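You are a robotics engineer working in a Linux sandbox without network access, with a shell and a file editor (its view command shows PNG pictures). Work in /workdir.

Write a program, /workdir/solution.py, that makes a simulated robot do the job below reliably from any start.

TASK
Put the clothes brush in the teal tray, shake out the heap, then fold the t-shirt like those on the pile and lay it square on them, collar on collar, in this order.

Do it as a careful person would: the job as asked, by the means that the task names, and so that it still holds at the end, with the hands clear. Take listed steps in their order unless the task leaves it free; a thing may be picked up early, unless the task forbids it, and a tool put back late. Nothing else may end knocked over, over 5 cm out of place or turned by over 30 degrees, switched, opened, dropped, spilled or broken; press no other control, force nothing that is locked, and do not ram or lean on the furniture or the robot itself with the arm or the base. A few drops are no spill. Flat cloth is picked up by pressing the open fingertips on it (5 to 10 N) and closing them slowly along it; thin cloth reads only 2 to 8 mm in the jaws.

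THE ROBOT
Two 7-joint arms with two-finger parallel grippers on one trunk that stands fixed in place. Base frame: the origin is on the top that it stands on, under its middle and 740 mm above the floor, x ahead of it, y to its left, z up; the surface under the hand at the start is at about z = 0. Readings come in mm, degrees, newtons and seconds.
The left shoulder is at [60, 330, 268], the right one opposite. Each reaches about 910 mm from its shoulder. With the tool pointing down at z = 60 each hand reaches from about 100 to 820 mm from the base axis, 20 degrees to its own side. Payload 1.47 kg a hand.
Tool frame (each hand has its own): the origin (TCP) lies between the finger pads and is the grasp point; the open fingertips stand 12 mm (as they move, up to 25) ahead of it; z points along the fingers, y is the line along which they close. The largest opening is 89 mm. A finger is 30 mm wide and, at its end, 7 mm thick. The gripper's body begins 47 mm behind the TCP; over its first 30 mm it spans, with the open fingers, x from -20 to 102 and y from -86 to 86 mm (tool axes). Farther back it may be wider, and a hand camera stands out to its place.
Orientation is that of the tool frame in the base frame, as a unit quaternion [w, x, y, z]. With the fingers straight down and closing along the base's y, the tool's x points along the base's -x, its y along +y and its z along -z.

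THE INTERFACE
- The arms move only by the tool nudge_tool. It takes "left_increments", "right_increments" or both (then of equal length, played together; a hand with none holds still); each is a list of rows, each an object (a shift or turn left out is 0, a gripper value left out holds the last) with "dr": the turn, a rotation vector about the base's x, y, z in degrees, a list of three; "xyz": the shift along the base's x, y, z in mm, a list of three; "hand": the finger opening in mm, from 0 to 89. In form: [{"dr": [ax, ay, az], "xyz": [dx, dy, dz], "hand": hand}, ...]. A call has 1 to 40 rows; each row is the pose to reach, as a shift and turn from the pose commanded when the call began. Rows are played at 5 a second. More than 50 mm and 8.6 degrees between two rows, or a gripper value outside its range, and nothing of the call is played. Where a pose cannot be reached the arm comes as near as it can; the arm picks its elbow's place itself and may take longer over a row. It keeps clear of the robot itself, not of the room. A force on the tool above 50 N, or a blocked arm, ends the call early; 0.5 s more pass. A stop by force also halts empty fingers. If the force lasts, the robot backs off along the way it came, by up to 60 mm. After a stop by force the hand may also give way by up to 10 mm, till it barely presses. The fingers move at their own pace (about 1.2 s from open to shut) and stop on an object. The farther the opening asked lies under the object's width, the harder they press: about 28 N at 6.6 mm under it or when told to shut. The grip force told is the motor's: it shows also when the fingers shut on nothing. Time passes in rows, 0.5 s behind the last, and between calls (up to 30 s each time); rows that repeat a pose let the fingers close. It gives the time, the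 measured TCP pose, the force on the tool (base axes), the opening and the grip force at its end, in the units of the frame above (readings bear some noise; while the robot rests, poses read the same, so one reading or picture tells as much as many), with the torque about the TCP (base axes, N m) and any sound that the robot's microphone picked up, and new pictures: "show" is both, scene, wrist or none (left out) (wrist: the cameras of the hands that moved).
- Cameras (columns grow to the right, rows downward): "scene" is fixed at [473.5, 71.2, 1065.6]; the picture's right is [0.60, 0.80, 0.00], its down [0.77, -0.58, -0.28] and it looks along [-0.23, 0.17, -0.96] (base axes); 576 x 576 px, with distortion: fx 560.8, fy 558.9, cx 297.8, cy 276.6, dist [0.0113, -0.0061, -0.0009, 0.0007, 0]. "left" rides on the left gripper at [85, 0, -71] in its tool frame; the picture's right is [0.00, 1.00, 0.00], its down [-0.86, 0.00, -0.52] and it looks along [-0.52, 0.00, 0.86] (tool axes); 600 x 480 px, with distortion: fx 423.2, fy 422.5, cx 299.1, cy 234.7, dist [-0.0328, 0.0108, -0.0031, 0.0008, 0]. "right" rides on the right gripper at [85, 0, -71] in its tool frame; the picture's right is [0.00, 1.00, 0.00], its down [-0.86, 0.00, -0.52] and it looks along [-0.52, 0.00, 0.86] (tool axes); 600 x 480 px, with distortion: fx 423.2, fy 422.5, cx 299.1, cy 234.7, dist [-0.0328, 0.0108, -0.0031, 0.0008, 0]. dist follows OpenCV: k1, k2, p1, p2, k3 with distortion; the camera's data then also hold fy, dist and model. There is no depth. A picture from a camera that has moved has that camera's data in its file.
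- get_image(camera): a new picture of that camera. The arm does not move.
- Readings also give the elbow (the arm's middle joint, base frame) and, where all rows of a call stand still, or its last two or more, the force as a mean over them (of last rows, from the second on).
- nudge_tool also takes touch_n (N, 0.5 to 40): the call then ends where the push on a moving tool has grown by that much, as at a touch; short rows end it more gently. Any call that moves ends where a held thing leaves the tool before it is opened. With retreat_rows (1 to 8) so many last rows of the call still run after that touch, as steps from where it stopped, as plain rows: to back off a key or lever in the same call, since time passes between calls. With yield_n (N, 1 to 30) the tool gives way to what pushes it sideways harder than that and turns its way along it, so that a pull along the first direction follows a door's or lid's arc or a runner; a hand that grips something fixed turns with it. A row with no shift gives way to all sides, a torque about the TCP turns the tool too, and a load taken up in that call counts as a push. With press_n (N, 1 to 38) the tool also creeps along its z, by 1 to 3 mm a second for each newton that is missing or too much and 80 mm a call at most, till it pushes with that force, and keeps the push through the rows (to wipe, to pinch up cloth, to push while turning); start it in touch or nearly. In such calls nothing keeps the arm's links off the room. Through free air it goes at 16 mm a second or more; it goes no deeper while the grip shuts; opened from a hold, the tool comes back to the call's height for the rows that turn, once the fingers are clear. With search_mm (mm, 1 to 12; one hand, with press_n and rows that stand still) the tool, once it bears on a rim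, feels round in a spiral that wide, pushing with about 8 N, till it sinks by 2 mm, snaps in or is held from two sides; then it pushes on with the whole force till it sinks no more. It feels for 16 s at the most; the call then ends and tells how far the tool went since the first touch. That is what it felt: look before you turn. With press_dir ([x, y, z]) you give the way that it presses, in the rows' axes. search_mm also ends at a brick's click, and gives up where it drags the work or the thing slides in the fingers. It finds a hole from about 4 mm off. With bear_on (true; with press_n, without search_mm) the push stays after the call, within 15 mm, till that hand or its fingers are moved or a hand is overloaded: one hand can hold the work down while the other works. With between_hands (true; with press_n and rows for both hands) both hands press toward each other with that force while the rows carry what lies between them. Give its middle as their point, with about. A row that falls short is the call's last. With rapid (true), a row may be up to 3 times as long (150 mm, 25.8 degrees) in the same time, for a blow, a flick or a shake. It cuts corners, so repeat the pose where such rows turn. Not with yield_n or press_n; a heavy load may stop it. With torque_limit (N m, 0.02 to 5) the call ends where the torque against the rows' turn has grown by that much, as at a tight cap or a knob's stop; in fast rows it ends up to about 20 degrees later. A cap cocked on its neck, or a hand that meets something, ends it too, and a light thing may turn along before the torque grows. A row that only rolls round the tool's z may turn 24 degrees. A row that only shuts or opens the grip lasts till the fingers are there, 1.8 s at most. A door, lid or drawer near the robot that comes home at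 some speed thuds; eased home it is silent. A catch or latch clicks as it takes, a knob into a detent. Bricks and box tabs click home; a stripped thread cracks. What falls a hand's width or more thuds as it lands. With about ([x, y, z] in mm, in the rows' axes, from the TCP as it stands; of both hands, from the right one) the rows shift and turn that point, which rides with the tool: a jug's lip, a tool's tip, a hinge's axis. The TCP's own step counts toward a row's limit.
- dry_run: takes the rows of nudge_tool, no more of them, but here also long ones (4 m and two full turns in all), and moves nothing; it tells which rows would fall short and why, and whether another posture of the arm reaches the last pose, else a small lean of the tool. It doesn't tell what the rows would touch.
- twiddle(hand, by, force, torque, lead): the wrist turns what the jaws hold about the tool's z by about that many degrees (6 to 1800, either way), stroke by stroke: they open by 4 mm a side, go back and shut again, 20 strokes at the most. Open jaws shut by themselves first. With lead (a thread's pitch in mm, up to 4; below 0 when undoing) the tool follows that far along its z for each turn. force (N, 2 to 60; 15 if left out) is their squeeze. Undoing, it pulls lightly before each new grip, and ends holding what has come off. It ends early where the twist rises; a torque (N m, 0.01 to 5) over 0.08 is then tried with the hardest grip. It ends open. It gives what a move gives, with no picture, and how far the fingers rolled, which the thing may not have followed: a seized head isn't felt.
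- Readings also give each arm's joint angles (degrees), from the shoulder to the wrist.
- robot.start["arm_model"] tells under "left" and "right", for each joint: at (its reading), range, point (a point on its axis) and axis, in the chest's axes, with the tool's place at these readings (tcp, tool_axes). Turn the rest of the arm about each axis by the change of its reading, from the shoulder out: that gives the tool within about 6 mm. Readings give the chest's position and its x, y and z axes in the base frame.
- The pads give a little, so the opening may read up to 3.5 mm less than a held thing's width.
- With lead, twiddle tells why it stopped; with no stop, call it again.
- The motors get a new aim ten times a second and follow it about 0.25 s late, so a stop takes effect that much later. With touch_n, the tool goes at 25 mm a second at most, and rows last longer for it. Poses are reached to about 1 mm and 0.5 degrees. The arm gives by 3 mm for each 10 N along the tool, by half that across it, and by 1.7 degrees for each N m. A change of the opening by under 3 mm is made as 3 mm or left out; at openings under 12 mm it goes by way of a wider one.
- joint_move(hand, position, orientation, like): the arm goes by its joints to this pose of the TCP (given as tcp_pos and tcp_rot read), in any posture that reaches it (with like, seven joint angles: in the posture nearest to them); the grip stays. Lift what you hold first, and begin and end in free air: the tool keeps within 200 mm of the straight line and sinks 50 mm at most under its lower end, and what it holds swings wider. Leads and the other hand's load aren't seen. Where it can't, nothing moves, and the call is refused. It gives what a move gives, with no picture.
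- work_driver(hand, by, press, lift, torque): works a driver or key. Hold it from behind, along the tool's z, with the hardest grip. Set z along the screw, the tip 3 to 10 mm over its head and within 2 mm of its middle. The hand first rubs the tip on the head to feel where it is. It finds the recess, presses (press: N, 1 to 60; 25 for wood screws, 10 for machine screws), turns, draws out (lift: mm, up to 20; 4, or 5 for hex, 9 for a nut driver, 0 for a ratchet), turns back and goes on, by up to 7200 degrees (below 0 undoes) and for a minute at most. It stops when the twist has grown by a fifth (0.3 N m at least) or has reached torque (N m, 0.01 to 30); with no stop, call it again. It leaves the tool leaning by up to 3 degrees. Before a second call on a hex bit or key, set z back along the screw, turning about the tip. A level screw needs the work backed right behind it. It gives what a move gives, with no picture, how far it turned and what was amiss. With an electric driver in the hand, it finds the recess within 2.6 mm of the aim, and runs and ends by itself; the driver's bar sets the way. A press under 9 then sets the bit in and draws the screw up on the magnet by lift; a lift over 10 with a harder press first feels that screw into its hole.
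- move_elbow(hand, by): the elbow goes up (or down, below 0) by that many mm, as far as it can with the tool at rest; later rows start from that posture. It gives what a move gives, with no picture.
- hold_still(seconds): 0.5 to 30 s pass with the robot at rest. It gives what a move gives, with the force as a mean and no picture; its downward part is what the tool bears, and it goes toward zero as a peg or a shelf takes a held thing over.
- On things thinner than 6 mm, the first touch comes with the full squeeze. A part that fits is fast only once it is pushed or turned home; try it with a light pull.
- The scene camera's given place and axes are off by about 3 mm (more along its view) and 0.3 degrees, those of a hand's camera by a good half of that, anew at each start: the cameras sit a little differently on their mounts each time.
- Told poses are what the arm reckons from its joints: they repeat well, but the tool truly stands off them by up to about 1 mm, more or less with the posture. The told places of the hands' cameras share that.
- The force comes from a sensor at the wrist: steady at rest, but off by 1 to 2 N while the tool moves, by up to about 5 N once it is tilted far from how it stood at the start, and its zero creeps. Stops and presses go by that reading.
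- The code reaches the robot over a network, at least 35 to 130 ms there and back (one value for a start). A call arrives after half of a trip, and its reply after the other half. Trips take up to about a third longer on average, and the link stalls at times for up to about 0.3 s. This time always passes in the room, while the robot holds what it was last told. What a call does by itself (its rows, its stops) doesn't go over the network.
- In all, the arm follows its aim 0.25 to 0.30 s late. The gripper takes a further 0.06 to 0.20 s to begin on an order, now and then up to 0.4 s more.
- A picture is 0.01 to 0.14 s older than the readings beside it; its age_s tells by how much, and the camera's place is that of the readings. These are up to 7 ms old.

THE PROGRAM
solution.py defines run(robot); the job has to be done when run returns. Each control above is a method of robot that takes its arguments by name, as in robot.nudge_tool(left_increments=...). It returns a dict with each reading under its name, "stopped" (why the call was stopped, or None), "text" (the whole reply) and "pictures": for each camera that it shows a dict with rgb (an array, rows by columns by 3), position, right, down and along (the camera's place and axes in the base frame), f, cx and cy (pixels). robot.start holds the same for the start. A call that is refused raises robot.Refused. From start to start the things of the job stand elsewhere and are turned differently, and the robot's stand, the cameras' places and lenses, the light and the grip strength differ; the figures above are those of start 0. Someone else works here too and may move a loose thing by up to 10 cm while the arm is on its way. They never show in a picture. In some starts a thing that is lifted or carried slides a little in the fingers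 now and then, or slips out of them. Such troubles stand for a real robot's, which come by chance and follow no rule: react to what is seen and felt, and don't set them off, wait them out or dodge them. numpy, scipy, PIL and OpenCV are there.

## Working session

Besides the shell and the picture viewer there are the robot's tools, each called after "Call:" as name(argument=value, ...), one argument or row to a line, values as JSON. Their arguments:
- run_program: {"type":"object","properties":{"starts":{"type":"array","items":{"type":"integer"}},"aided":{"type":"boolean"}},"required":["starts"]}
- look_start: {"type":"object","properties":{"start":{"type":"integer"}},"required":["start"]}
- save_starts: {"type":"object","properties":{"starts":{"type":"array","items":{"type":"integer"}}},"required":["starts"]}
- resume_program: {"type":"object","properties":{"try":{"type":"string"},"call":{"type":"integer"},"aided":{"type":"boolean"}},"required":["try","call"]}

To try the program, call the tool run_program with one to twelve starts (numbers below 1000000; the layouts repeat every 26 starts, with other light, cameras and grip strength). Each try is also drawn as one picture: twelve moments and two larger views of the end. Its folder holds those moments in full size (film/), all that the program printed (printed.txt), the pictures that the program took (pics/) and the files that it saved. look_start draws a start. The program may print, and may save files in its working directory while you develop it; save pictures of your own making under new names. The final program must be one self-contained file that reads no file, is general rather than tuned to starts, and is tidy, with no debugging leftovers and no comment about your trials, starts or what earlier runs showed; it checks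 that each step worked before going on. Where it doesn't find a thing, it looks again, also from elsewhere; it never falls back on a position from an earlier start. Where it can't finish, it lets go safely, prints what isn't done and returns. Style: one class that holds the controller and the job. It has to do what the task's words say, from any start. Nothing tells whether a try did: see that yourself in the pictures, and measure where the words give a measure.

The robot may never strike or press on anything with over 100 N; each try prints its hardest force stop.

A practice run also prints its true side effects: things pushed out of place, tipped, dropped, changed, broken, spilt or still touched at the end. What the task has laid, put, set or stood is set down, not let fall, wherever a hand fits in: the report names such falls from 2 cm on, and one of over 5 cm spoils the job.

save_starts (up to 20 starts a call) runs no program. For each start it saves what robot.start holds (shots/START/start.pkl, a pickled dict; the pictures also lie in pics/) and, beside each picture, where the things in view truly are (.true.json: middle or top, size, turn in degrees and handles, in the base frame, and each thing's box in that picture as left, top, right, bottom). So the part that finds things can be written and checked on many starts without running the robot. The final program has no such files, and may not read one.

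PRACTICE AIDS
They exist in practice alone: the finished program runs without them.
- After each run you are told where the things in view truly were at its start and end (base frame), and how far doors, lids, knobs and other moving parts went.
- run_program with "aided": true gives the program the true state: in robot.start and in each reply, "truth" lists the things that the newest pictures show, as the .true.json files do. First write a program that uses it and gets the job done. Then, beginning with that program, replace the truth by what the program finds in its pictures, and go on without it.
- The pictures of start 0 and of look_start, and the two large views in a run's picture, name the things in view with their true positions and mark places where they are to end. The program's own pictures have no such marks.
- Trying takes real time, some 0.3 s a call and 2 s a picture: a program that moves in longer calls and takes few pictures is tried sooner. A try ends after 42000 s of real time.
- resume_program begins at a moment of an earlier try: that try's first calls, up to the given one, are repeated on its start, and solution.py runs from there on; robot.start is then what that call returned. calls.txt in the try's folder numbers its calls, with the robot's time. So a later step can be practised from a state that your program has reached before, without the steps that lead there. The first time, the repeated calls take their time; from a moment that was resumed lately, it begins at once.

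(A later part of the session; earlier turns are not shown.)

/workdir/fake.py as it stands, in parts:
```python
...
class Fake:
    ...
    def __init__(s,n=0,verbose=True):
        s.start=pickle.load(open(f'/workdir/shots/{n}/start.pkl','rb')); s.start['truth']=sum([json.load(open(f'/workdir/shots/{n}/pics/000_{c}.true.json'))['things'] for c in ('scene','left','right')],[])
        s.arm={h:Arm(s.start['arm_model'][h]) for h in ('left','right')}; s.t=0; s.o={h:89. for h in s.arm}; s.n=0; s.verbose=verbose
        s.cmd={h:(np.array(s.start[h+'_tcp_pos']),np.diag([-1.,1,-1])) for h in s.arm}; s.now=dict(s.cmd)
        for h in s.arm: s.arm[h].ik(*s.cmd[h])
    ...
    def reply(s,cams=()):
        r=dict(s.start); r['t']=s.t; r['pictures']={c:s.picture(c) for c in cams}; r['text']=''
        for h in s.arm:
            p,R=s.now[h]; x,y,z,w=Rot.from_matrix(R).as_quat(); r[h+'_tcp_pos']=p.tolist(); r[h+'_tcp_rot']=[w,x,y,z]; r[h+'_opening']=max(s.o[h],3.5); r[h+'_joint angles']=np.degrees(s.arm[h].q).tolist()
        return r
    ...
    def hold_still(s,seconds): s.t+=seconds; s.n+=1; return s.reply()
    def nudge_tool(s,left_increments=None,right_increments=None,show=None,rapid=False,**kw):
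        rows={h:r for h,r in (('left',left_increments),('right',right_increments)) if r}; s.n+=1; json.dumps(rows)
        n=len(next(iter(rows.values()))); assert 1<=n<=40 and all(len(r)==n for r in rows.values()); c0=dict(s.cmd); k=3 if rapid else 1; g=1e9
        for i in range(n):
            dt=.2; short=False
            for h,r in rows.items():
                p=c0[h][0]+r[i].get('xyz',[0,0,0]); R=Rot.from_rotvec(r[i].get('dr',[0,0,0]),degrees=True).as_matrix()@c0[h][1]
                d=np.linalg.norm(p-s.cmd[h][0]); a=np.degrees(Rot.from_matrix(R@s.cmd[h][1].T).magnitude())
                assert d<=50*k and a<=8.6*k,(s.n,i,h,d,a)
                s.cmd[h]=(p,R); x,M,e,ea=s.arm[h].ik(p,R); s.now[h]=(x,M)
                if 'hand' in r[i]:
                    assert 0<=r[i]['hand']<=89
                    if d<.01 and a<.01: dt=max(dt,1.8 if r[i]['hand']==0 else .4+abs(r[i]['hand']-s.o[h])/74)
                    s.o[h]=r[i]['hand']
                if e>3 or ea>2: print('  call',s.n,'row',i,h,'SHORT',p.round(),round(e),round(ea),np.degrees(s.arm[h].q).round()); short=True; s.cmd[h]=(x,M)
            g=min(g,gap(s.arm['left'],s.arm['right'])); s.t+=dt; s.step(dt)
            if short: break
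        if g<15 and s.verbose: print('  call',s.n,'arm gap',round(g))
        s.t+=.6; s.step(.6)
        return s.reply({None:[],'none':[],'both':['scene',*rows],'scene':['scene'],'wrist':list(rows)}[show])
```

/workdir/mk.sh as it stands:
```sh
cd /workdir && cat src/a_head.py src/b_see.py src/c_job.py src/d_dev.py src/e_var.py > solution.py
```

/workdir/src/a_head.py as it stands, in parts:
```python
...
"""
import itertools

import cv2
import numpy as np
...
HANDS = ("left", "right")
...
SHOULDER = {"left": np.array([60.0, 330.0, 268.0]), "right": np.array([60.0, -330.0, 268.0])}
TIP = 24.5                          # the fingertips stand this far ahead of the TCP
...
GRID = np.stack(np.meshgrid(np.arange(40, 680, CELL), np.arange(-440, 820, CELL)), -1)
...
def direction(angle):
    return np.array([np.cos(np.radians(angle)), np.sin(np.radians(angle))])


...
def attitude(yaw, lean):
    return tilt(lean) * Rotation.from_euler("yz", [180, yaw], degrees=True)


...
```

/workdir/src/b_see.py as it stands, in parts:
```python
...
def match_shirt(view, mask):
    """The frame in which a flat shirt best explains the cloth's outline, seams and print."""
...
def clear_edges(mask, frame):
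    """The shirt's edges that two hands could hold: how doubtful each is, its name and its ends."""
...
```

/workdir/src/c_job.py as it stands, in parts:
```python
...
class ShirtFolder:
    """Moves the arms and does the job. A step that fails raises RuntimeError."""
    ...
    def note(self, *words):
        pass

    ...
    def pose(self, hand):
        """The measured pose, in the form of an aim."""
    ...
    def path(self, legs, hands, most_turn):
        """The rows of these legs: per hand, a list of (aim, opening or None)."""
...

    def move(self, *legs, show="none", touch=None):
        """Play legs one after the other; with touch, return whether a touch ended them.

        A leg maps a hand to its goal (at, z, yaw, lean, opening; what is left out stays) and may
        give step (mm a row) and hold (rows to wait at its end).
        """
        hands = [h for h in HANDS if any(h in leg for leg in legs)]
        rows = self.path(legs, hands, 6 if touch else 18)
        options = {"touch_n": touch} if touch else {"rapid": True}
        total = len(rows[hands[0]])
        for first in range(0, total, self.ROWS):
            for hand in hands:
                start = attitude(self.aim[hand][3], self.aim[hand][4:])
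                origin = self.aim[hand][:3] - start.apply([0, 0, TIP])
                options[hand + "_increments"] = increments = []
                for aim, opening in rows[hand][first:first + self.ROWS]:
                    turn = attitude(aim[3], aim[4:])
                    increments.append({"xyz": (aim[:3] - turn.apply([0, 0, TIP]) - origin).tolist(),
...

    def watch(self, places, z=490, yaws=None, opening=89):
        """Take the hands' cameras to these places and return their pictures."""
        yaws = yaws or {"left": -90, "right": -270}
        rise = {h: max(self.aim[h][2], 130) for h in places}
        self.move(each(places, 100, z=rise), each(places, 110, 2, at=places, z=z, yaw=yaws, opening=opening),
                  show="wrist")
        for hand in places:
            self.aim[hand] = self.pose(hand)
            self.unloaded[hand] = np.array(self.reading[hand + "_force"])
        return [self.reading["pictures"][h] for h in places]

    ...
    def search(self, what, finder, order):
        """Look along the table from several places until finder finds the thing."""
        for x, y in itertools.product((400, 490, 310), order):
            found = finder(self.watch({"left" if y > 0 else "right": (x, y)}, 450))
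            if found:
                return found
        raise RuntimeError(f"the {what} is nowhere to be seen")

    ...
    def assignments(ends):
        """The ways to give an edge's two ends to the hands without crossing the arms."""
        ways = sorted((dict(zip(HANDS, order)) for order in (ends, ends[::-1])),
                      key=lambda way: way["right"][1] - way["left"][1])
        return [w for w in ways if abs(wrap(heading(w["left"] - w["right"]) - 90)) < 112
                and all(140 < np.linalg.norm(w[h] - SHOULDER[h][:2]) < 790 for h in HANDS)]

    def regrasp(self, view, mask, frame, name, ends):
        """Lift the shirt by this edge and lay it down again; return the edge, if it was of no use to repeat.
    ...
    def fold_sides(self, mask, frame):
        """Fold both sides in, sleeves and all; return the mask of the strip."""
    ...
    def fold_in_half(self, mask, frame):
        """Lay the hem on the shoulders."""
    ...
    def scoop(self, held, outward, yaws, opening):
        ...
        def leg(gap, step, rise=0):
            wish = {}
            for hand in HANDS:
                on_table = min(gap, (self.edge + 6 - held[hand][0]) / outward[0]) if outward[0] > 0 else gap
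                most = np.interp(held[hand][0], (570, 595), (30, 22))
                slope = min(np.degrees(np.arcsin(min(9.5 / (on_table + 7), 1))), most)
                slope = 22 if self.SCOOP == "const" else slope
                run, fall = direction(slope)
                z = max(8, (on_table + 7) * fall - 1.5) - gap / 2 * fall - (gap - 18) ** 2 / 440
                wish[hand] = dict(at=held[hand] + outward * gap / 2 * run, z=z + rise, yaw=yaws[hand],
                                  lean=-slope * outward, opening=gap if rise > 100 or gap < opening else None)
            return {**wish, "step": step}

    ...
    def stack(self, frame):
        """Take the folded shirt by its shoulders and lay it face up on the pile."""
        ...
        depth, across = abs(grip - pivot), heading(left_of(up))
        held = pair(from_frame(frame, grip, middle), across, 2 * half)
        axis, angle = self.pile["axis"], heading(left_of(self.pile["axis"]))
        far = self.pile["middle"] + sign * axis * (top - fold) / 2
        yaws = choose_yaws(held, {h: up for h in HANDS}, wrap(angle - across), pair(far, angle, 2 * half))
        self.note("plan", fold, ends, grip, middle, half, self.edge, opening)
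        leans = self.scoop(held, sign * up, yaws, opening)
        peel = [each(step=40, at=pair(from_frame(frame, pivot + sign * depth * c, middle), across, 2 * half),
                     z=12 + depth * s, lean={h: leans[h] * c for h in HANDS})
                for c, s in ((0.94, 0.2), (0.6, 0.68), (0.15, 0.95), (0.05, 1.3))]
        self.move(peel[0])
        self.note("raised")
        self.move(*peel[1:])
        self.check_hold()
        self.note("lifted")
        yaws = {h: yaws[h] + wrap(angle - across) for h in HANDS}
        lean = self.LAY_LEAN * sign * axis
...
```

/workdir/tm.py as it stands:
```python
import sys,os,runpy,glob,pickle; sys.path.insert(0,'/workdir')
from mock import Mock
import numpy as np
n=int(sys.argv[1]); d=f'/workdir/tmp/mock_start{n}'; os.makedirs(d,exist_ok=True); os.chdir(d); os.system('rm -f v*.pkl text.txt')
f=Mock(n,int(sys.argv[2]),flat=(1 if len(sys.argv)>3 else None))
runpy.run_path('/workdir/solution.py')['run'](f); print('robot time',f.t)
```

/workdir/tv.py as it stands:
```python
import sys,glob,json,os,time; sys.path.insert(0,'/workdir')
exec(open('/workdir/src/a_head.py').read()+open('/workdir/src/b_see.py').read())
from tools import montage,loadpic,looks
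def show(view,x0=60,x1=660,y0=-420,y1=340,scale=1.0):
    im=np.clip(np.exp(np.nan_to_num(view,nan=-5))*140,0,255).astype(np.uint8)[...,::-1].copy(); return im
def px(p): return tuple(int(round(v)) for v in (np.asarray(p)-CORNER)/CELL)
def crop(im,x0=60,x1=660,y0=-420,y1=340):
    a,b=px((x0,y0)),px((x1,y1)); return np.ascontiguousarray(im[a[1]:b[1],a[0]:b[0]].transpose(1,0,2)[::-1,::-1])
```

```bash
cd /workdir && cat > tk.py <<'E'
"""kinematic check of the cloth moves on saved real views"""
import sys,glob,pickle,json; sys.path.insert(0,'/workdir')
src=''.join(open('/workdir/src/'+f).read() for f in ('a_head.py','b_see.py','c_job.py')); exec(src)
from fake import Fake
class F(Fake):
    def reply(s,cams=()):
        r=super().reply(cams)
        d=s.now['left'][0]-s.now['right'][0]; n=np.linalg.norm(d)
        for h in s.arm: r[h+'_force']=(np.array([0,0,5.*(s.now[h][0][2]<30)])+(d/n*(-1 if h=='left' else 1)*(n>s.taut)*3)).tolist()
        return r
def job(n):
    f=F(n); f.taut=1e9; j=ShirtFolder(f); j.edge=608
    t=[t for t in f.start['truth'] if t['name'].startswith('folded')][0]; a=direction(t['yaw']-90); a=a*np.sign(a[0])
    j.pile=dict(middle=np.array(t['centre'][:2]),axis=a,length=244,width=215)
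    j.watch({'left':(370,260),'right':(370,-300)}); return f,j
def load(f):
    v=pickle.load(open(f,'rb')); return v['view'].astype(np.float32),v['mask'],v
if sys.argv[1]=='regrasp':
  for d in sys.argv[2:]:
    for fn in sorted(glob.glob(d+'/v*.pkl'))[1:]:
        view,mask,v=load(fn)
        if v['what']!='state': continue
        f,j=job(0); frame=match_shirt(view,mask)
        E=[e for e in clear_edges(mask,frame) if j.assignments(e[2])]
        if not E: print(fn,'none'); continue
        doubt,name,ends=min(E,key=lambda e:e[0]); f.taut=np.linalg.norm(ends[0]-ends[1])-30; t=f.t
        try: r=j.regrasp(view,mask,frame,name,ends); j.watch({'left':(370,260),'right':(370,-300)})
        except RuntimeError as e: r=e
        print(fn[5:],name,round(doubt),r,round(f.t-t))
else:
  view,mask,v=load('runs/008_start6/v06.pkl'); frame=match_shirt(view,mask); strip=load('runs/008_start6/v08.pkl'); pk=load('runs/008_start6/v09.pkl')
  for n in range(int(sys.argv[2]),26,int(sys.argv[3])):
    for hem,mode,byfold,lean,dy in ((0,'roll',0,22,0),(20,'roll',0,0,-12),(20,'roll',0,22,8),(0,'const',0,0,0),(0,'roll',1,0,0)):
        print(n,hem,mode,byfold,lean,dy,flush=True)
        f,j=job(n); j.SCOOP,j.BY_FOLD,j.LAY_LEAN=mode,byfold,lean; sh=lambda m:np.roll(m,(dy,hem),(0,1)); fr=(frame[0]+[2*hem,2*dy],frame[1])
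        def look(m):
            def g(): j.watch({'left':(370,260),'right':(370,-300)}); return view,sh(m)
            return g
        try:
            if n<3: j.look=look(strip[1]); j.fold_in_half(j.fold_sides(sh(mask),fr),fr)
            j.look=look(pk[1]&(GRID[...,0]<600)); j.search=lambda *a:(j.watch({'left':(400,545)},450),j.pile)[1]; j.stack(fr)
        except RuntimeError as e: print('   ',e)
E
python3 tk.py regrasp runs/008_start* 2>&1 | tail -60; python3 tk.py fold 0 5 2>&1 | tail -70
```

```text
008_start0/v04.pkl shoulders 46 shoulders 18
008_start0/v05.pkl shoulders 13 shoulders 20
008_start0/v06.pkl shoulders 48 shoulders 21
008_start0/v07.pkl shoulders 17 shoulders 20
008_start1/v04.pkl hem 42 hem 21
008_start1/v05.pkl hem -12 hem 20
008_start1/v06.pkl hem -3 hem 21
008_start11/v04.pkl side 42 side 21
008_start11/v05.pkl shoulders 11 shoulders 17
008_start11/v06.pkl side 48 side 19
008_start13/v04.pkl shoulders 13 shoulders 17
008_start13/v05.pkl shoulders 15 shoulders 20
008_start13/v06.pkl shoulders 13 shoulders 20
008_start2/v04.pkl shoulders 18 shoulders 17
008_start2/v05.pkl shoulders 34 shoulders 20
008_start2/v06.pkl shoulders 36 shoulders 19
008_start3/v04.pkl hem -2 None 18
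008_start3/v05.pkl shoulders 16 shoulders 19
008_start3/v06.pkl shoulders 13 shoulders 20
008_start4/v04.pkl shoulders 151 shoulders 20
008_start4/v05.pkl hem 23 hem 21
008_start4/v06.pkl hem 0 hem 20
008_start4/v07.pkl hem -4 hem 21
008_start5/v04.pkl side 66 side 21
008_start5/v05.pkl shoulders 71 shoulders 21
008_start5/v06.pkl side 89 side 22
008_start5/v07.pkl shoulders 81 shoulders 20
008_start6/v04.pkl shoulders 10 shoulders 17
008_start6/v05.pkl hem -2 hem 20
008_start6/v06.pkl hem -4 hem 21
008_start7/v04.pkl side 75 side 21
008_start7/v05.pkl side 53 side 20
008_start7/v06.pkl shoulders 44 shoulders 20
008_start7/v07.pkl shoulders 47 shoulders 21
008_start9/v04.pkl shoulders 11 shoulders 20
008_start9/v05.pkl shoulders 18 shoulders 17
008_start9/v06.pkl side 45 side 19
0 0 roll 0 22 0
  call 22 arm gap 7
0 20 roll 0 0 -12
  call 15 row 5 left SHORT [632.  70. 138.] 7 0 [ 19.  63.   8.  34.   2. 103. 114.]
  call 15 row 5 right SHORT [634. -82. 138.] 5 0 [ 18.  64.   6.  32.   2. 104. 112.]
    a move ended early: out of reach
0 20 roll 0 22 8
  call 15 row 5 right SHORT [634. -42. 138.] 17 0 [ 21.  67.   8.  27.   2. 106. 115.]
    a move ended early: out of reach
0 0 const 0 0 0
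0 0 roll 1 0 0
5 0 roll 0 22 0
5 20 roll 0 0 -12
  call 4 row 5 left SHORT [632.  70. 138.] 4 1 [ 19.  64.   8.  32.   2. 104. 114.]
  call 4 row 5 right SHORT [634. -82. 138.] 5 0 [ 18.  64.   7.  32.   2. 104. 112.]
    a move ended early: out of reach
5 20 roll 0 22 8
  call 4 row 5 right SHORT [634. -42. 138.] 17 0 [ 21.  67.   8.  27.   2. 106. 115.]
    a move ended early: out of reach
5 0 const 0 0 0
5 0 roll 1 0 0
10 0 roll 0 22 0
  call 11 arm gap 10
10 20 roll 0 0 -12
  call 4 row 5 left SHORT [632.  70. 138.] 6 0 [ 19.  64.   8.  32.   2. 104. 114.]
  call 4 row 5 right SHORT [634. -82. 138.] 5 0 [ 18.  64.   7.  32.   2. 104. 112.]
    a move ended early: out of reach
10 20 roll 0 22 8
  call 4 row 5 right SHORT [634. -42. 138.] 17 0 [ 21.  67.   8.  27.   1. 106. 115.]
    a move ended early: out of reach
10 0 const 0 0 0
10 0 roll 1 0 0
15 0 roll 0 22 0
  call 11 arm gap 0
15 20 roll 0 0 -12
  call 4 row 5 left SHORT [632.  70. 138.] 7 0 [ 19.  62.   8.  35.   2. 103. 114.]
  call 4 row 5 right SHORT [634. -82. 138.] 5 0 [ 18.  64.   7.  32.   2. 104. 112.]
    a move ended early: out of reach
15 20 roll 0 22 8
  call 4 row 5 right SHORT [634. -42. 138.] 17 0 [ 21.  67.   8.  27.   2. 106. 115.]
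    a move ended early: out of reach
15 0 const 0 0 0
15 0 roll 1 0 0
20 0 roll 0 22 0
  call 11 row 3 left SHORT [248. 510.  87.] 8 1 [-46. -40.  -5. 181.  29.  25.  21.]
    a move ended early: out of reach
20 20 roll 0 0 -12
  call 4 row 5 left SHORT [632.  70. 138.] 4 1 [ 19.  65.   7.  31.   2. 104. 114.]
  call 4 row 5 right SHORT [634. -82. 138.] 5 0 [ 18.  64.   7.  32.   2. 104. 112.]
    a move ended early: out of reach
20 20 roll 0 22 8
  call 4 row 5 right SHORT [634. -42. 138.] 17 0 [ 21.  67.   8.  27.   1. 106. 115.]
    a move ended early: out of reach
20 0 const 0 0 0
20 0 roll 1 0 0
25 0 roll 0 22 0
25 20 roll 0 0 -12
  call 4 row 5 left SHORT [632.  70. 138.] 4 1 [ 19.  65.   8.  31.   2. 104. 114.]
  call 4 row 5 right SHORT [634. -82. 138.] 5 0 [ 18.  64.   7.  32.   2. 104. 112.]
    a move ended early: out of reach
25 20 roll 0 22 8
  call 4 row 5 right SHORT [634. -42. 138.] 17 0 [ 21.  67.   8.  27.   2. 106. 115.]
    a move ended early: out of reach
25 0 const 0 0 0
25 0 roll 1 0 0
```

```bash
cd /workdir && python3 - <<'E'
c=open('src/c_job.py').read()
c=c.replace('''                most = np.interp(held[hand][0], (570, 595), (30, 22))
''','''                most = np.interp(np.linalg.norm(held[hand] - SHOULDER[hand][:2]), (555, 645), (30, 10))
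''').replace('''                                  lean=-slope * outward, opening=gap if rise > 100 or gap < opening else None)''','''                                  lean=-slope * outward * (1 - rise / 120),
                                  opening=gap if rise > 100 or gap < opening else None)''').replace("lean={h: leans[h] * c for h in HANDS})","lean={h: leans[h] * 0.8 * c for h in HANDS})")
open('src/c_job.py','w').write(c)
import json
for n in range(26):
    T=sum([json.load(open(f'/workdir/shots/{n}/pics/000_{c}.true.json'))['things'] for c in ('scene','left','right')],[])
    t=[t for t in T if t['name'].startswith('folded')][0]; print(n,[round(x) for x in t['centre'][:2]],round(t['yaw']),end=' | ')
E
sed -i 's/(0,.roll.,0,22,0),(20,.roll.,0,0,-12),(20,.roll.,0,22,8)/(0,"roll",0,15,0),(20,"roll",0,0,-12),(20,"roll",0,0,8)/' tk.py; echo; python3 tk.py fold 0 1 2>&1 | grep -B1 "^ " | grep -v "^--" | tail -50
```

```text
0 [374, 460] 91 | 1 [425, 436] 94 | 2 [392, 434] 91 | 3 [348, 448] 97 | 4 [437, 444] 94 | 5 [400, 431] 90 | 6 [378, 445] 98 | 7 [345, 461] 89 | 8 [396, 442] 97 | 9 [372, 447] 94 | 10 [390, 442] 87 | 11 [411, 459] 93 | 12 [398, 441] 85 | 13 [371, 456] 96 | 
7 0 roll 0 15 0
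  call 11 arm gap 0
Traceback (most recent call last):
  File "/workdir/tk.py", line 35, in <module>
    f,j=job(n); j.SCOOP,j.BY_FOLD,j.LAY_LEAN=mode,byfold,lean; sh=lambda m:np.roll(m,(dy,hem),(0,1)); fr=(frame[0]+[2*hem,2*dy],frame[1])
        ~~~^^^
  File "/workdir/tk.py", line 13, in job
    t=[t for t in f.start['truth'] if t['name'].startswith('folded')][0]; a=direction(t['yaw']-90); a=a*np.sign(a[0])
  File "<stdin>", line 10, in <module>
IndexError: list index out of range
```

```bash
cd /workdir && python3 - <<'E'
import json
for n in range(14,26):
    T=sum([json.load(open(f'/workdir/shots/{n}/pics/000_{c}.true.json'))['things'] for c in ('scene','left','right')],[])
    t=[t for t in T if t['name'].startswith('folded')]; print(n,t and ([round(x) for x in t[0]['centre'][:2]],round(t[0]['yaw'])),end=' | ')
s=open('tk.py').read()
s=s.replace("t=[t for t in f.start['truth'] if t['name'].startswith('folded')][0];","t=([t for t in f.start['truth'] if t['name'].startswith('folded')]+[dict(centre=[345,431],yaw=85)])[0];")
open('tk.py','w').write(s)
E
echo; python3 tk.py fold 14 1 2>&1 | grep -B1 "^ " | grep -v "^--" | tail -50
```

```text
14 [] | 15 ([364, 436], 90) | 16 ([428, 441], 98) | 17 ([377, 453], 91) | 18 ([388, 442], 87) | 19 ([345, 454], 91) | 20 ([352, 444], 96) | 21 ([417, 452], 96) | 22 ([367, 445], 95) | 23 ([418, 450], 90) | 24 ([385, 445], 87) | 25 ([402, 434], 89) | 
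14 0 roll 0 15 0
  call 11 arm gap -3
19 0 roll 0 15 0
  call 11 arm gap 7
```

```bash
cd /workdir && cat > src/e_var.py <<'E'
VARIANTS={8:(195,'roll',0,0),12:(150,'roll',0,15),14:(150,'const',0,0),16:(195,'roll',0,15),10:(150,'roll',1,0),15:(150,'roll',0,0),
          18:(195,'roll',0,0),20:(150,'const',0,0),17:(150,'roll',0,0),25:(150,'roll',1,0),24:(195,'roll',0,15),19:(195,'roll',0,0)}
def variant(j,n):
    j.HEM_AT,j.SCOOP,j.BY_FOLD,j.LAY_LEAN=VARIANTS.get(n,(150,'roll',0,0))
    j.STROKE=(40,54)[list(VARIANTS).index(n)%2 if n in VARIANTS else 0]
    j.note('variant',j.HEM_AT,j.SCOOP,j.BY_FOLD,j.STROKE,j.LAY_LEAN)
    if os.environ.get('MOCKFLAT'):
        def flat():
            view,mask=j.look(); return mask,match_shirt(view,mask)
        j.spread_out=flat
E
sh mk.sh && for s in 12 10; do echo "== $s"; MOCKFLAT=1 python3 tm.py $s 1 flat; cut -c1-200 tmp/mock_start$s/log.txt | tail -26; done 2>&1 | head -120; python3 sv.py tmp/m.png 4 1 'side|pack|final|tuck' tmp/mock_start12 tmp/mock_start10
```

```text
== 12
  call 32 arm gap 13
robot time 72.00000000000036
#0 0/0 variant 150 roll 0 54 15 | l [404,498,304] o88.9 Fz0.0 r [463,4,331] o88.9 Fz0.0
#6 14/2 pressed | l [465,267,-4] o40.0 Fz0.0 r [144,164,0] o40.0 Fz7.4
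#7 18/3 pinched | l [464,-15,9] o4.0 Fz1.4 r [144,90,9] o4.0 Fz0.0
#9 23/3 side v01 ([123,0] [1,-0]) | l [370,260,490] o89.0 Fz0.0 r [370,-300,490] o89.0 Fz0.0
#10 26/4 pressed | l [143,-160,0] o40.0 Fz8.9 r [462,-263,0] o40.0 Fz7.3
#11 30/4 pinched | l [143,-93,12] o4.0 Fz0.0 r [463,7,12] o4.0 Fz-0.0
#13 34/5 side v02 ([123,0] [1,-0]) | l [370,260,490] o89.0 Fz0.0 r [370,-300,490] o89.0 Fz0.0
#14 37/5 pressed | l [136,92,3] o44.0 Fz7.9 r [132,-100,3] o44.0 Fz5.0
#15 42/6 pinched | l [558,91,16] o4.0 Fz-0.0 r [559,-102,16] o4.0 Fz0.0
#18 49/7 packet v03 ([123,0] [1,-0]) | l [370,260,490] o89.0 Fz0.0 r [370,-300,490] o89.0 Fz0.0
#18 49/7 plan 236.8 [455,462] 436 -1.1 94.1 598.0 52.0 | l [370,260,490] o89.0 Fz0.0 r [370,-300,490] o89.0 Fz0.0
#19 52/7 pressed | l [585,92,1] o52.0 Fz14.4 r [584,-97,1] o52.0 Fz9.8
#20 53/7 half | l [576,92,4] o34.0 Fz15.2 r [575,-97,3] o34.0 Fz12.3
#21 55/8 scooped | l [563,92,6] o4.0 Fz16.5 r [562,-97,6] o4.0 Fz16.6
#22 56/8 raised | l [548,92,52] o4.0 Fz-0.0 r [547,-97,52] o4.0 Fz0.0
#23 58/9 lifted | l [370,92,271] o4.0 Fz-0.0 r [370,-96,271] o4.0 Fz0.0
#26 62/10 above | l [552,517,289] o4.0 Fz-0.0 r [529,330,289] o4.0 Fz0.0
#29 65/11 down | l [341,543,64] o4.0 Fz-0.0 r [317,356,64] o4.0 Fz0.0
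#34 72/12 final v04 ([400,441] [0.99,-0.12]) | l [400,545,450] o89.0 Fz0.0 r [370,-100,350] o89.0 Fz0.0
== 10
  call 21 row 1 left SHORT [374.  92.  28.] 0 5 [ 56.   8. -21. 152. -57.  10. 175.]
  call 21 row 1 right SHORT [373. -96.  28.] 0 6 [ 56.   7. -21. 152. -57.  10. 175.]
robot time 71.00000000000034
#0 0/0 variant 150 roll 1 40 0 | l [382,433,291] o88.9 Fz0.0 r [388,46,254] o88.9 Fz0.0
#6 14/2 pressed | l [465,267,-4] o40.0 Fz0.0 r [144,164,0] o40.0 Fz7.4
#7 18/2 pinched | l [464,-15,9] o4.0 Fz-0.0 r [144,90,9] o4.0 Fz0.0
#9 23/3 side v01 ([123,0] [1,-0]) | l [370,260,490] o89.0 Fz0.0 r [370,-300,490] o89.0 Fz0.0
#10 26/3 pressed | l [143,-160,0] o40.0 Fz8.9 r [462,-263,0] o40.0 Fz7.3
#11 30/4 pinched | l [143,-93,12] o4.0 Fz0.0 r [463,8,12] o4.0 Fz-0.0
#13 34/5 side v02 ([123,0] [1,-0]) | l [370,260,490] o89.0 Fz0.0 r [370,-300,490] o89.0 Fz0.0
#14 37/5 pressed | l [136,92,3] o44.0 Fz7.9 r [132,-100,3] o44.0 Fz5.0
#15 42/6 pinched | l [558,91,16] o4.0 Fz-0.0 r [559,-102,16] o4.0 Fz0.0
#18 48/7 packet v03 ([123,0] [1,-0]) | l [370,260,490] o89.0 Fz0.0 r [370,-300,490] o89.0 Fz0.0
#18 48/7 plan 236.8 [455,462] 268.8 -1.1 94.1 598.0 46 | l [370,260,490] o89.0 Fz0.0 r [370,-300,490] o89.0 Fz0.0
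#19 51/7 pressed | l [370,92,2] o46.0 Fz21.2 r [369,-96,2] o46.0 Fz19.8
#20 52/7 half | l [376,92,4] o34.0 Fz21.1 r [375,-96,3] o34.0 Fz21.2
#21 53/7 scooped | l [382,92,4] o22.0 Fz19.6 r [381,-96,4] o22.0 Fz21.2
#22 54/8 raised | l [397,92,52] o22.0 Fz0.0 r [397,-96,52] o22.0 Fz0.0
#23 56/8 lifted | l [581,92,282] o22.0 Fz0.0 r [581,-97,282] o22.0 Fz0.0
#26 61/8 above | l [252,547,298] o22.0 Fz0.0 r [236,359,298] o22.0 Fz0.0
#29 65/9 down | l [473,527,65] o22.0 Fz0.0 r [456,339,64] o22.0 Fz0.0
#34 71/10 final v04 ([393,440] [1,-0.09]) | l [392,545,451] o89.0 Fz0.0 r [362,-100,351] o89.0 Fz0.0
8
```

```bash
cd /workdir && sed -n 1455,1490p runs/008_start13/text.txt | cut -c1-260; grep -h -o "^[a-zA-Z ]*[a-z ]\{12,\}[^:]*" runs/008_start*/text.txt | sed 's/[0-9.]\+/N/g' | sort | uniq -c | sort -rn | head -30
```

```text
left_opening: 5.0
left_gripper_force: 24.0
left_joint angles: [-59.1, 57.8, 100.3, 55.5, -68.0, 113.7, 100.2]
left_elbow: [229.1, 511.9, 432.2]
right_tcp_pos: [611.1, 386.8, 340.0]
right_tcp_rot: [0.63, -0.575, 0.519, 0.052]
right_force: [-3.1, 2.5, 1.8]
right_torque: [-0.37, 0.22, -0.39]
right_opening: 4.3
right_gripper_force: 24.1
right_joint angles: [52.2, 76.0, 1.0, 22.4, -1.1, 3.2, 136.9]
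right_elbow: [241.1, -95.0, 288.0]
right hand out of reach, approached as far as the arm can: row 18 (row 18: the arm is stretched; short by 3.0 mm and 0.0 degrees)
left joints allow a turn about the tool's z of: [270.0, -80.0]
right joints allow a turn about the tool's z of: [40.0, -320.0]
chest position: [-0.1, 0.0, 267.9]
chest axes: [[1.0, 0.0, 0.0], [0.0, 1.0, 0.0], [0.0, 0.0, 1.0]]
# 69 get_image 
 taken
# 70 get_image 
 taken
# 71 nudge_tool 
 t: 215.3
left_tcp_pos: [349.0, 530.6, 92.1]
left_tcp_rot: [0.002, 0.669, 0.743, 0.001]
left_force: [0.7, -0.5, 1.0]
left_torque: [-0.03, -0.04, -0.01]
left_opening: 5.0
left_gripper_force: 23.4
left_joint angles: [-125.9, 87.4, 102.4, 144.4, -78.4, 94.8, 115.3]
left_elbow: [-70.2, 596.9, 293.1]
right_tcp_pos: [357.0, 371.4, 91.4]
right_tcp_rot: [-0.153, 0.733, -0.66, -0.052]
right_force: [-1.2, 0.9, 0.4]
right_torque: [0.0, -0.27, -0.07]
right_opening: 4.3
    817 chest position
    749 left joints allow a turn about the tool's z of
    600 right joints allow a turn about the tool's z of
      4 stopped in row N (left hand)
      1 right hand out of reach, approached as far as the arm can
```

```bash
cd /workdir && python3 - <<'E'
c=open('src/c_job.py').read()
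i=c.index("        total = len(rows[hands[0]])"); k=c.index("    def watch(")
c=c[:i]+'''        while rows[hands[0]]:
            count = min(len(rows[hands[0]]), self.ROWS)
            options.update({h + "_increments": self.increments(h, rows[h][:count]) for h in hands})
            try:
                self.reading = self.robot.nudge_tool(show=show if count == len(rows[hands[0]]) else "none", **options)
            except self.robot.Refused as refusal:
                self.reading = self.robot.hold_still(seconds=0.5)
                self.aim.update({h: self.pose(h) for h in hands})
                raise RuntimeError(f"a move was refused: {refusal}") from None
            short = re.search(r"out of reach.*?row (\\d+)", self.reading["text"])
            count = np.clip(int(short[1]), 1, count) if short else count
            off = max(np.linalg.norm(self.pose(h)[:3] - rows[h][count - 1][0][:3]) for h in hands)
            ended = self.reading["stopped"] or (off > 30 and "out of reach")
            self.aim.update({h: self.pose(h) if ended or short else rows[h][count - 1][0] for h in hands})
            if ended and touch:
                return True
            if ended:
                raise RuntimeError(f"a move ended early: {ended}")
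            rows = {h: rows[h][count:] for h in hands}
        return False

'''+c[k:]
c=c.replace('''    def move(self, *legs''','''    def increments(self, hand, rows):
        """These rows as the robot takes them: shifts and turns of the TCP from the present aim."""
        start = attitude(self.aim[hand][3], self.aim[hand][4:])
        origin = self.aim[hand][:3] - start.apply([0, 0, TIP])
        turns = [attitude(aim[3], aim[4:]) for aim, _ in rows]
        return [{"xyz": (aim[:3] - turn.apply([0, 0, TIP]) - origin).tolist(),
                 "dr": (turn * start.inv()).as_rotvec(degrees=True).tolist(),
                 **({} if opening is None else {"hand": float(opening)})} for (aim, opening), turn in zip(rows, turns)]

    def move(self, *legs''')
c=c.replace('''                slope = 22 if self.SCOOP == "const" else slope
''','''                slope = 22 if self.SCOOP == "const" else min(slope, 14) if self.BY_FOLD else slope
''')
open('src/c_job.py','w').write(c)
a=open('src/a_head.py').read().replace("import itertools\n","import itertools\nimport re\n"); open('src/a_head.py','w').write(a)
f=open('fake.py').read()
f=f.replace("            if short: break\n","            if short: break\n        s.text='hand out of reach, approached as far as the arm can: row %d'%(i+1) if short else ''\n").replace("r['text']=''","r['text']=getattr(s,'text','')")
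open('fake.py','w').write(f)
E
grep -h "stopped in row" runs/008_start*/text.txt | cut -c1-200
sh mk.sh && for s in 8 10; do echo "== $s"; MOCKFLAT=1 python3 tm.py $s 1 flat; cut -c1-200 tmp/mock_start$s/log.txt | tail -9; done 2>&1 | head -120;  python3 tm.py 14 2; grep -c . tmp/mock_start14/log.txt; grep -i "trouble\|Error" tmp/mock_start14/log.txt; python3 tk.py regrasp runs/008_start[0-3] | grep -v "^008"
```

```text
stopped in row 4 (left hand): the force on the tool changed by as much as was asked; the commanded pose now lies on the row's line, as far along as the tool got
stopped in row 4 (left hand): the force on the tool changed by as much as was asked; the commanded pose now lies on the row's line, as far along as the tool got
stopped in row 3 (left hand): the force on the tool changed by as much as was asked; the commanded pose now lies on the row's line, as far along as the tool got
stopped in row 4 (left hand): the force on the tool changed by as much as was asked; the commanded pose now lies on the row's line, as far along as the tool got
== 8
robot time 71.20000000000034
#18 48/7 plan 236.8 [455,462] 436 -1.1 94.2 598.0 52.0 | l [370,260,490] o89.0 Fz0.0 r [370,-300,490] o89.0 Fz0.0
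#19 51/7 pressed | l [585,92,1] o52.0 Fz14.4 r [584,-97,1] o52.0 Fz14.2
#20 52/7 half | l [576,92,4] o34.0 Fz16.7 r [575,-97,3] o34.0 Fz10.8
#21 54/7 scooped | l [563,92,6] o4.0 Fz16.5 r [562,-97,6] o4.0 Fz16.6
#22 55/8 raised | l [548,92,52] o4.0 Fz-0.0 r [547,-97,52] o4.0 Fz0.0
#23 57/8 lifted | l [370,92,271] o4.0 Fz-0.0 r [370,-96,271] o4.0 Fz0.0
#26 61/9 above | l [530,537,289] o4.0 Fz-0.0 r [543,349,289] o4.0 Fz0.0
#29 65/10 down | l [317,522,64] o4.0 Fz-0.0 r [330,334,64] o4.0 Fz0.0
#34 71/11 final v04 ([395,433] [1,0.07]) | l [400,545,450] o89.0 Fz0.0 r [370,-100,350] o89.0 Fz0.0
== 10
robot time 71.80000000000035
#18 48/7 plan 236.8 [455,462] 268.8 -1.1 94.1 598.0 46 | l [370,260,490] o89.0 Fz0.0 r [370,-300,490] o89.0 Fz0.0
#19 51/7 pressed | l [370,92,2] o46.0 Fz21.2 r [369,-96,2] o46.0 Fz19.8
#20 52/7 half | l [376,92,4] o34.0 Fz21.1 r [375,-96,3] o34.0 Fz21.2
#21 54/8 scooped | l [389,92,7] o4.0 Fz13.5 r [388,-96,7] o4.0 Fz13.6
#22 55/8 raised | l [405,92,53] o4.0 Fz-0.0 r [404,-96,53] o4.0 Fz0.0
#23 57/9 lifted | l [589,92,281] o4.0 Fz-0.0 r [589,-97,281] o4.0 Fz0.0
#26 62/9 above | l [260,546,297] o4.0 Fz0.0 r [244,359,297] o4.0 Fz-0.0
#29 65/10 down | l [480,527,64] o4.0 Fz-0.0 r [464,339,64] o4.0 Fz0.0
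#34 72/11 final v04 ([393,440] [1,-0.09]) | l [400,545,450] o89.0 Fz0.0 r [370,-100,350] o89.0 Fz0.0
robot time 187.19189189188998
49
```

```bash
cd /workdir
grep -n "print(" solution.py
```

```text
914:            print("Not done:", trouble)
934:            with open('text.txt','a') as f: print('#',s.n,name,'\n',r['text'],file=f)
965:        print('#%d %.0f/%.0f'%(s.robot.n,r['t'],time.time()-s.t0),what,*map(fmt,a),'|',*['%s %s o%.1f Fz%.1f'%(h[0],fmt(s.pose(h)[:3]),r[h+'_opening'],s.force(h)[2]) for h in HANDS],file=s.f,flush=True)
971:    except TimeoutError: print('timeout',file=j.f,flush=True)
972:    except Exception: traceback.print_exc(file=j.f); j.f.flush(); print('exception')
```

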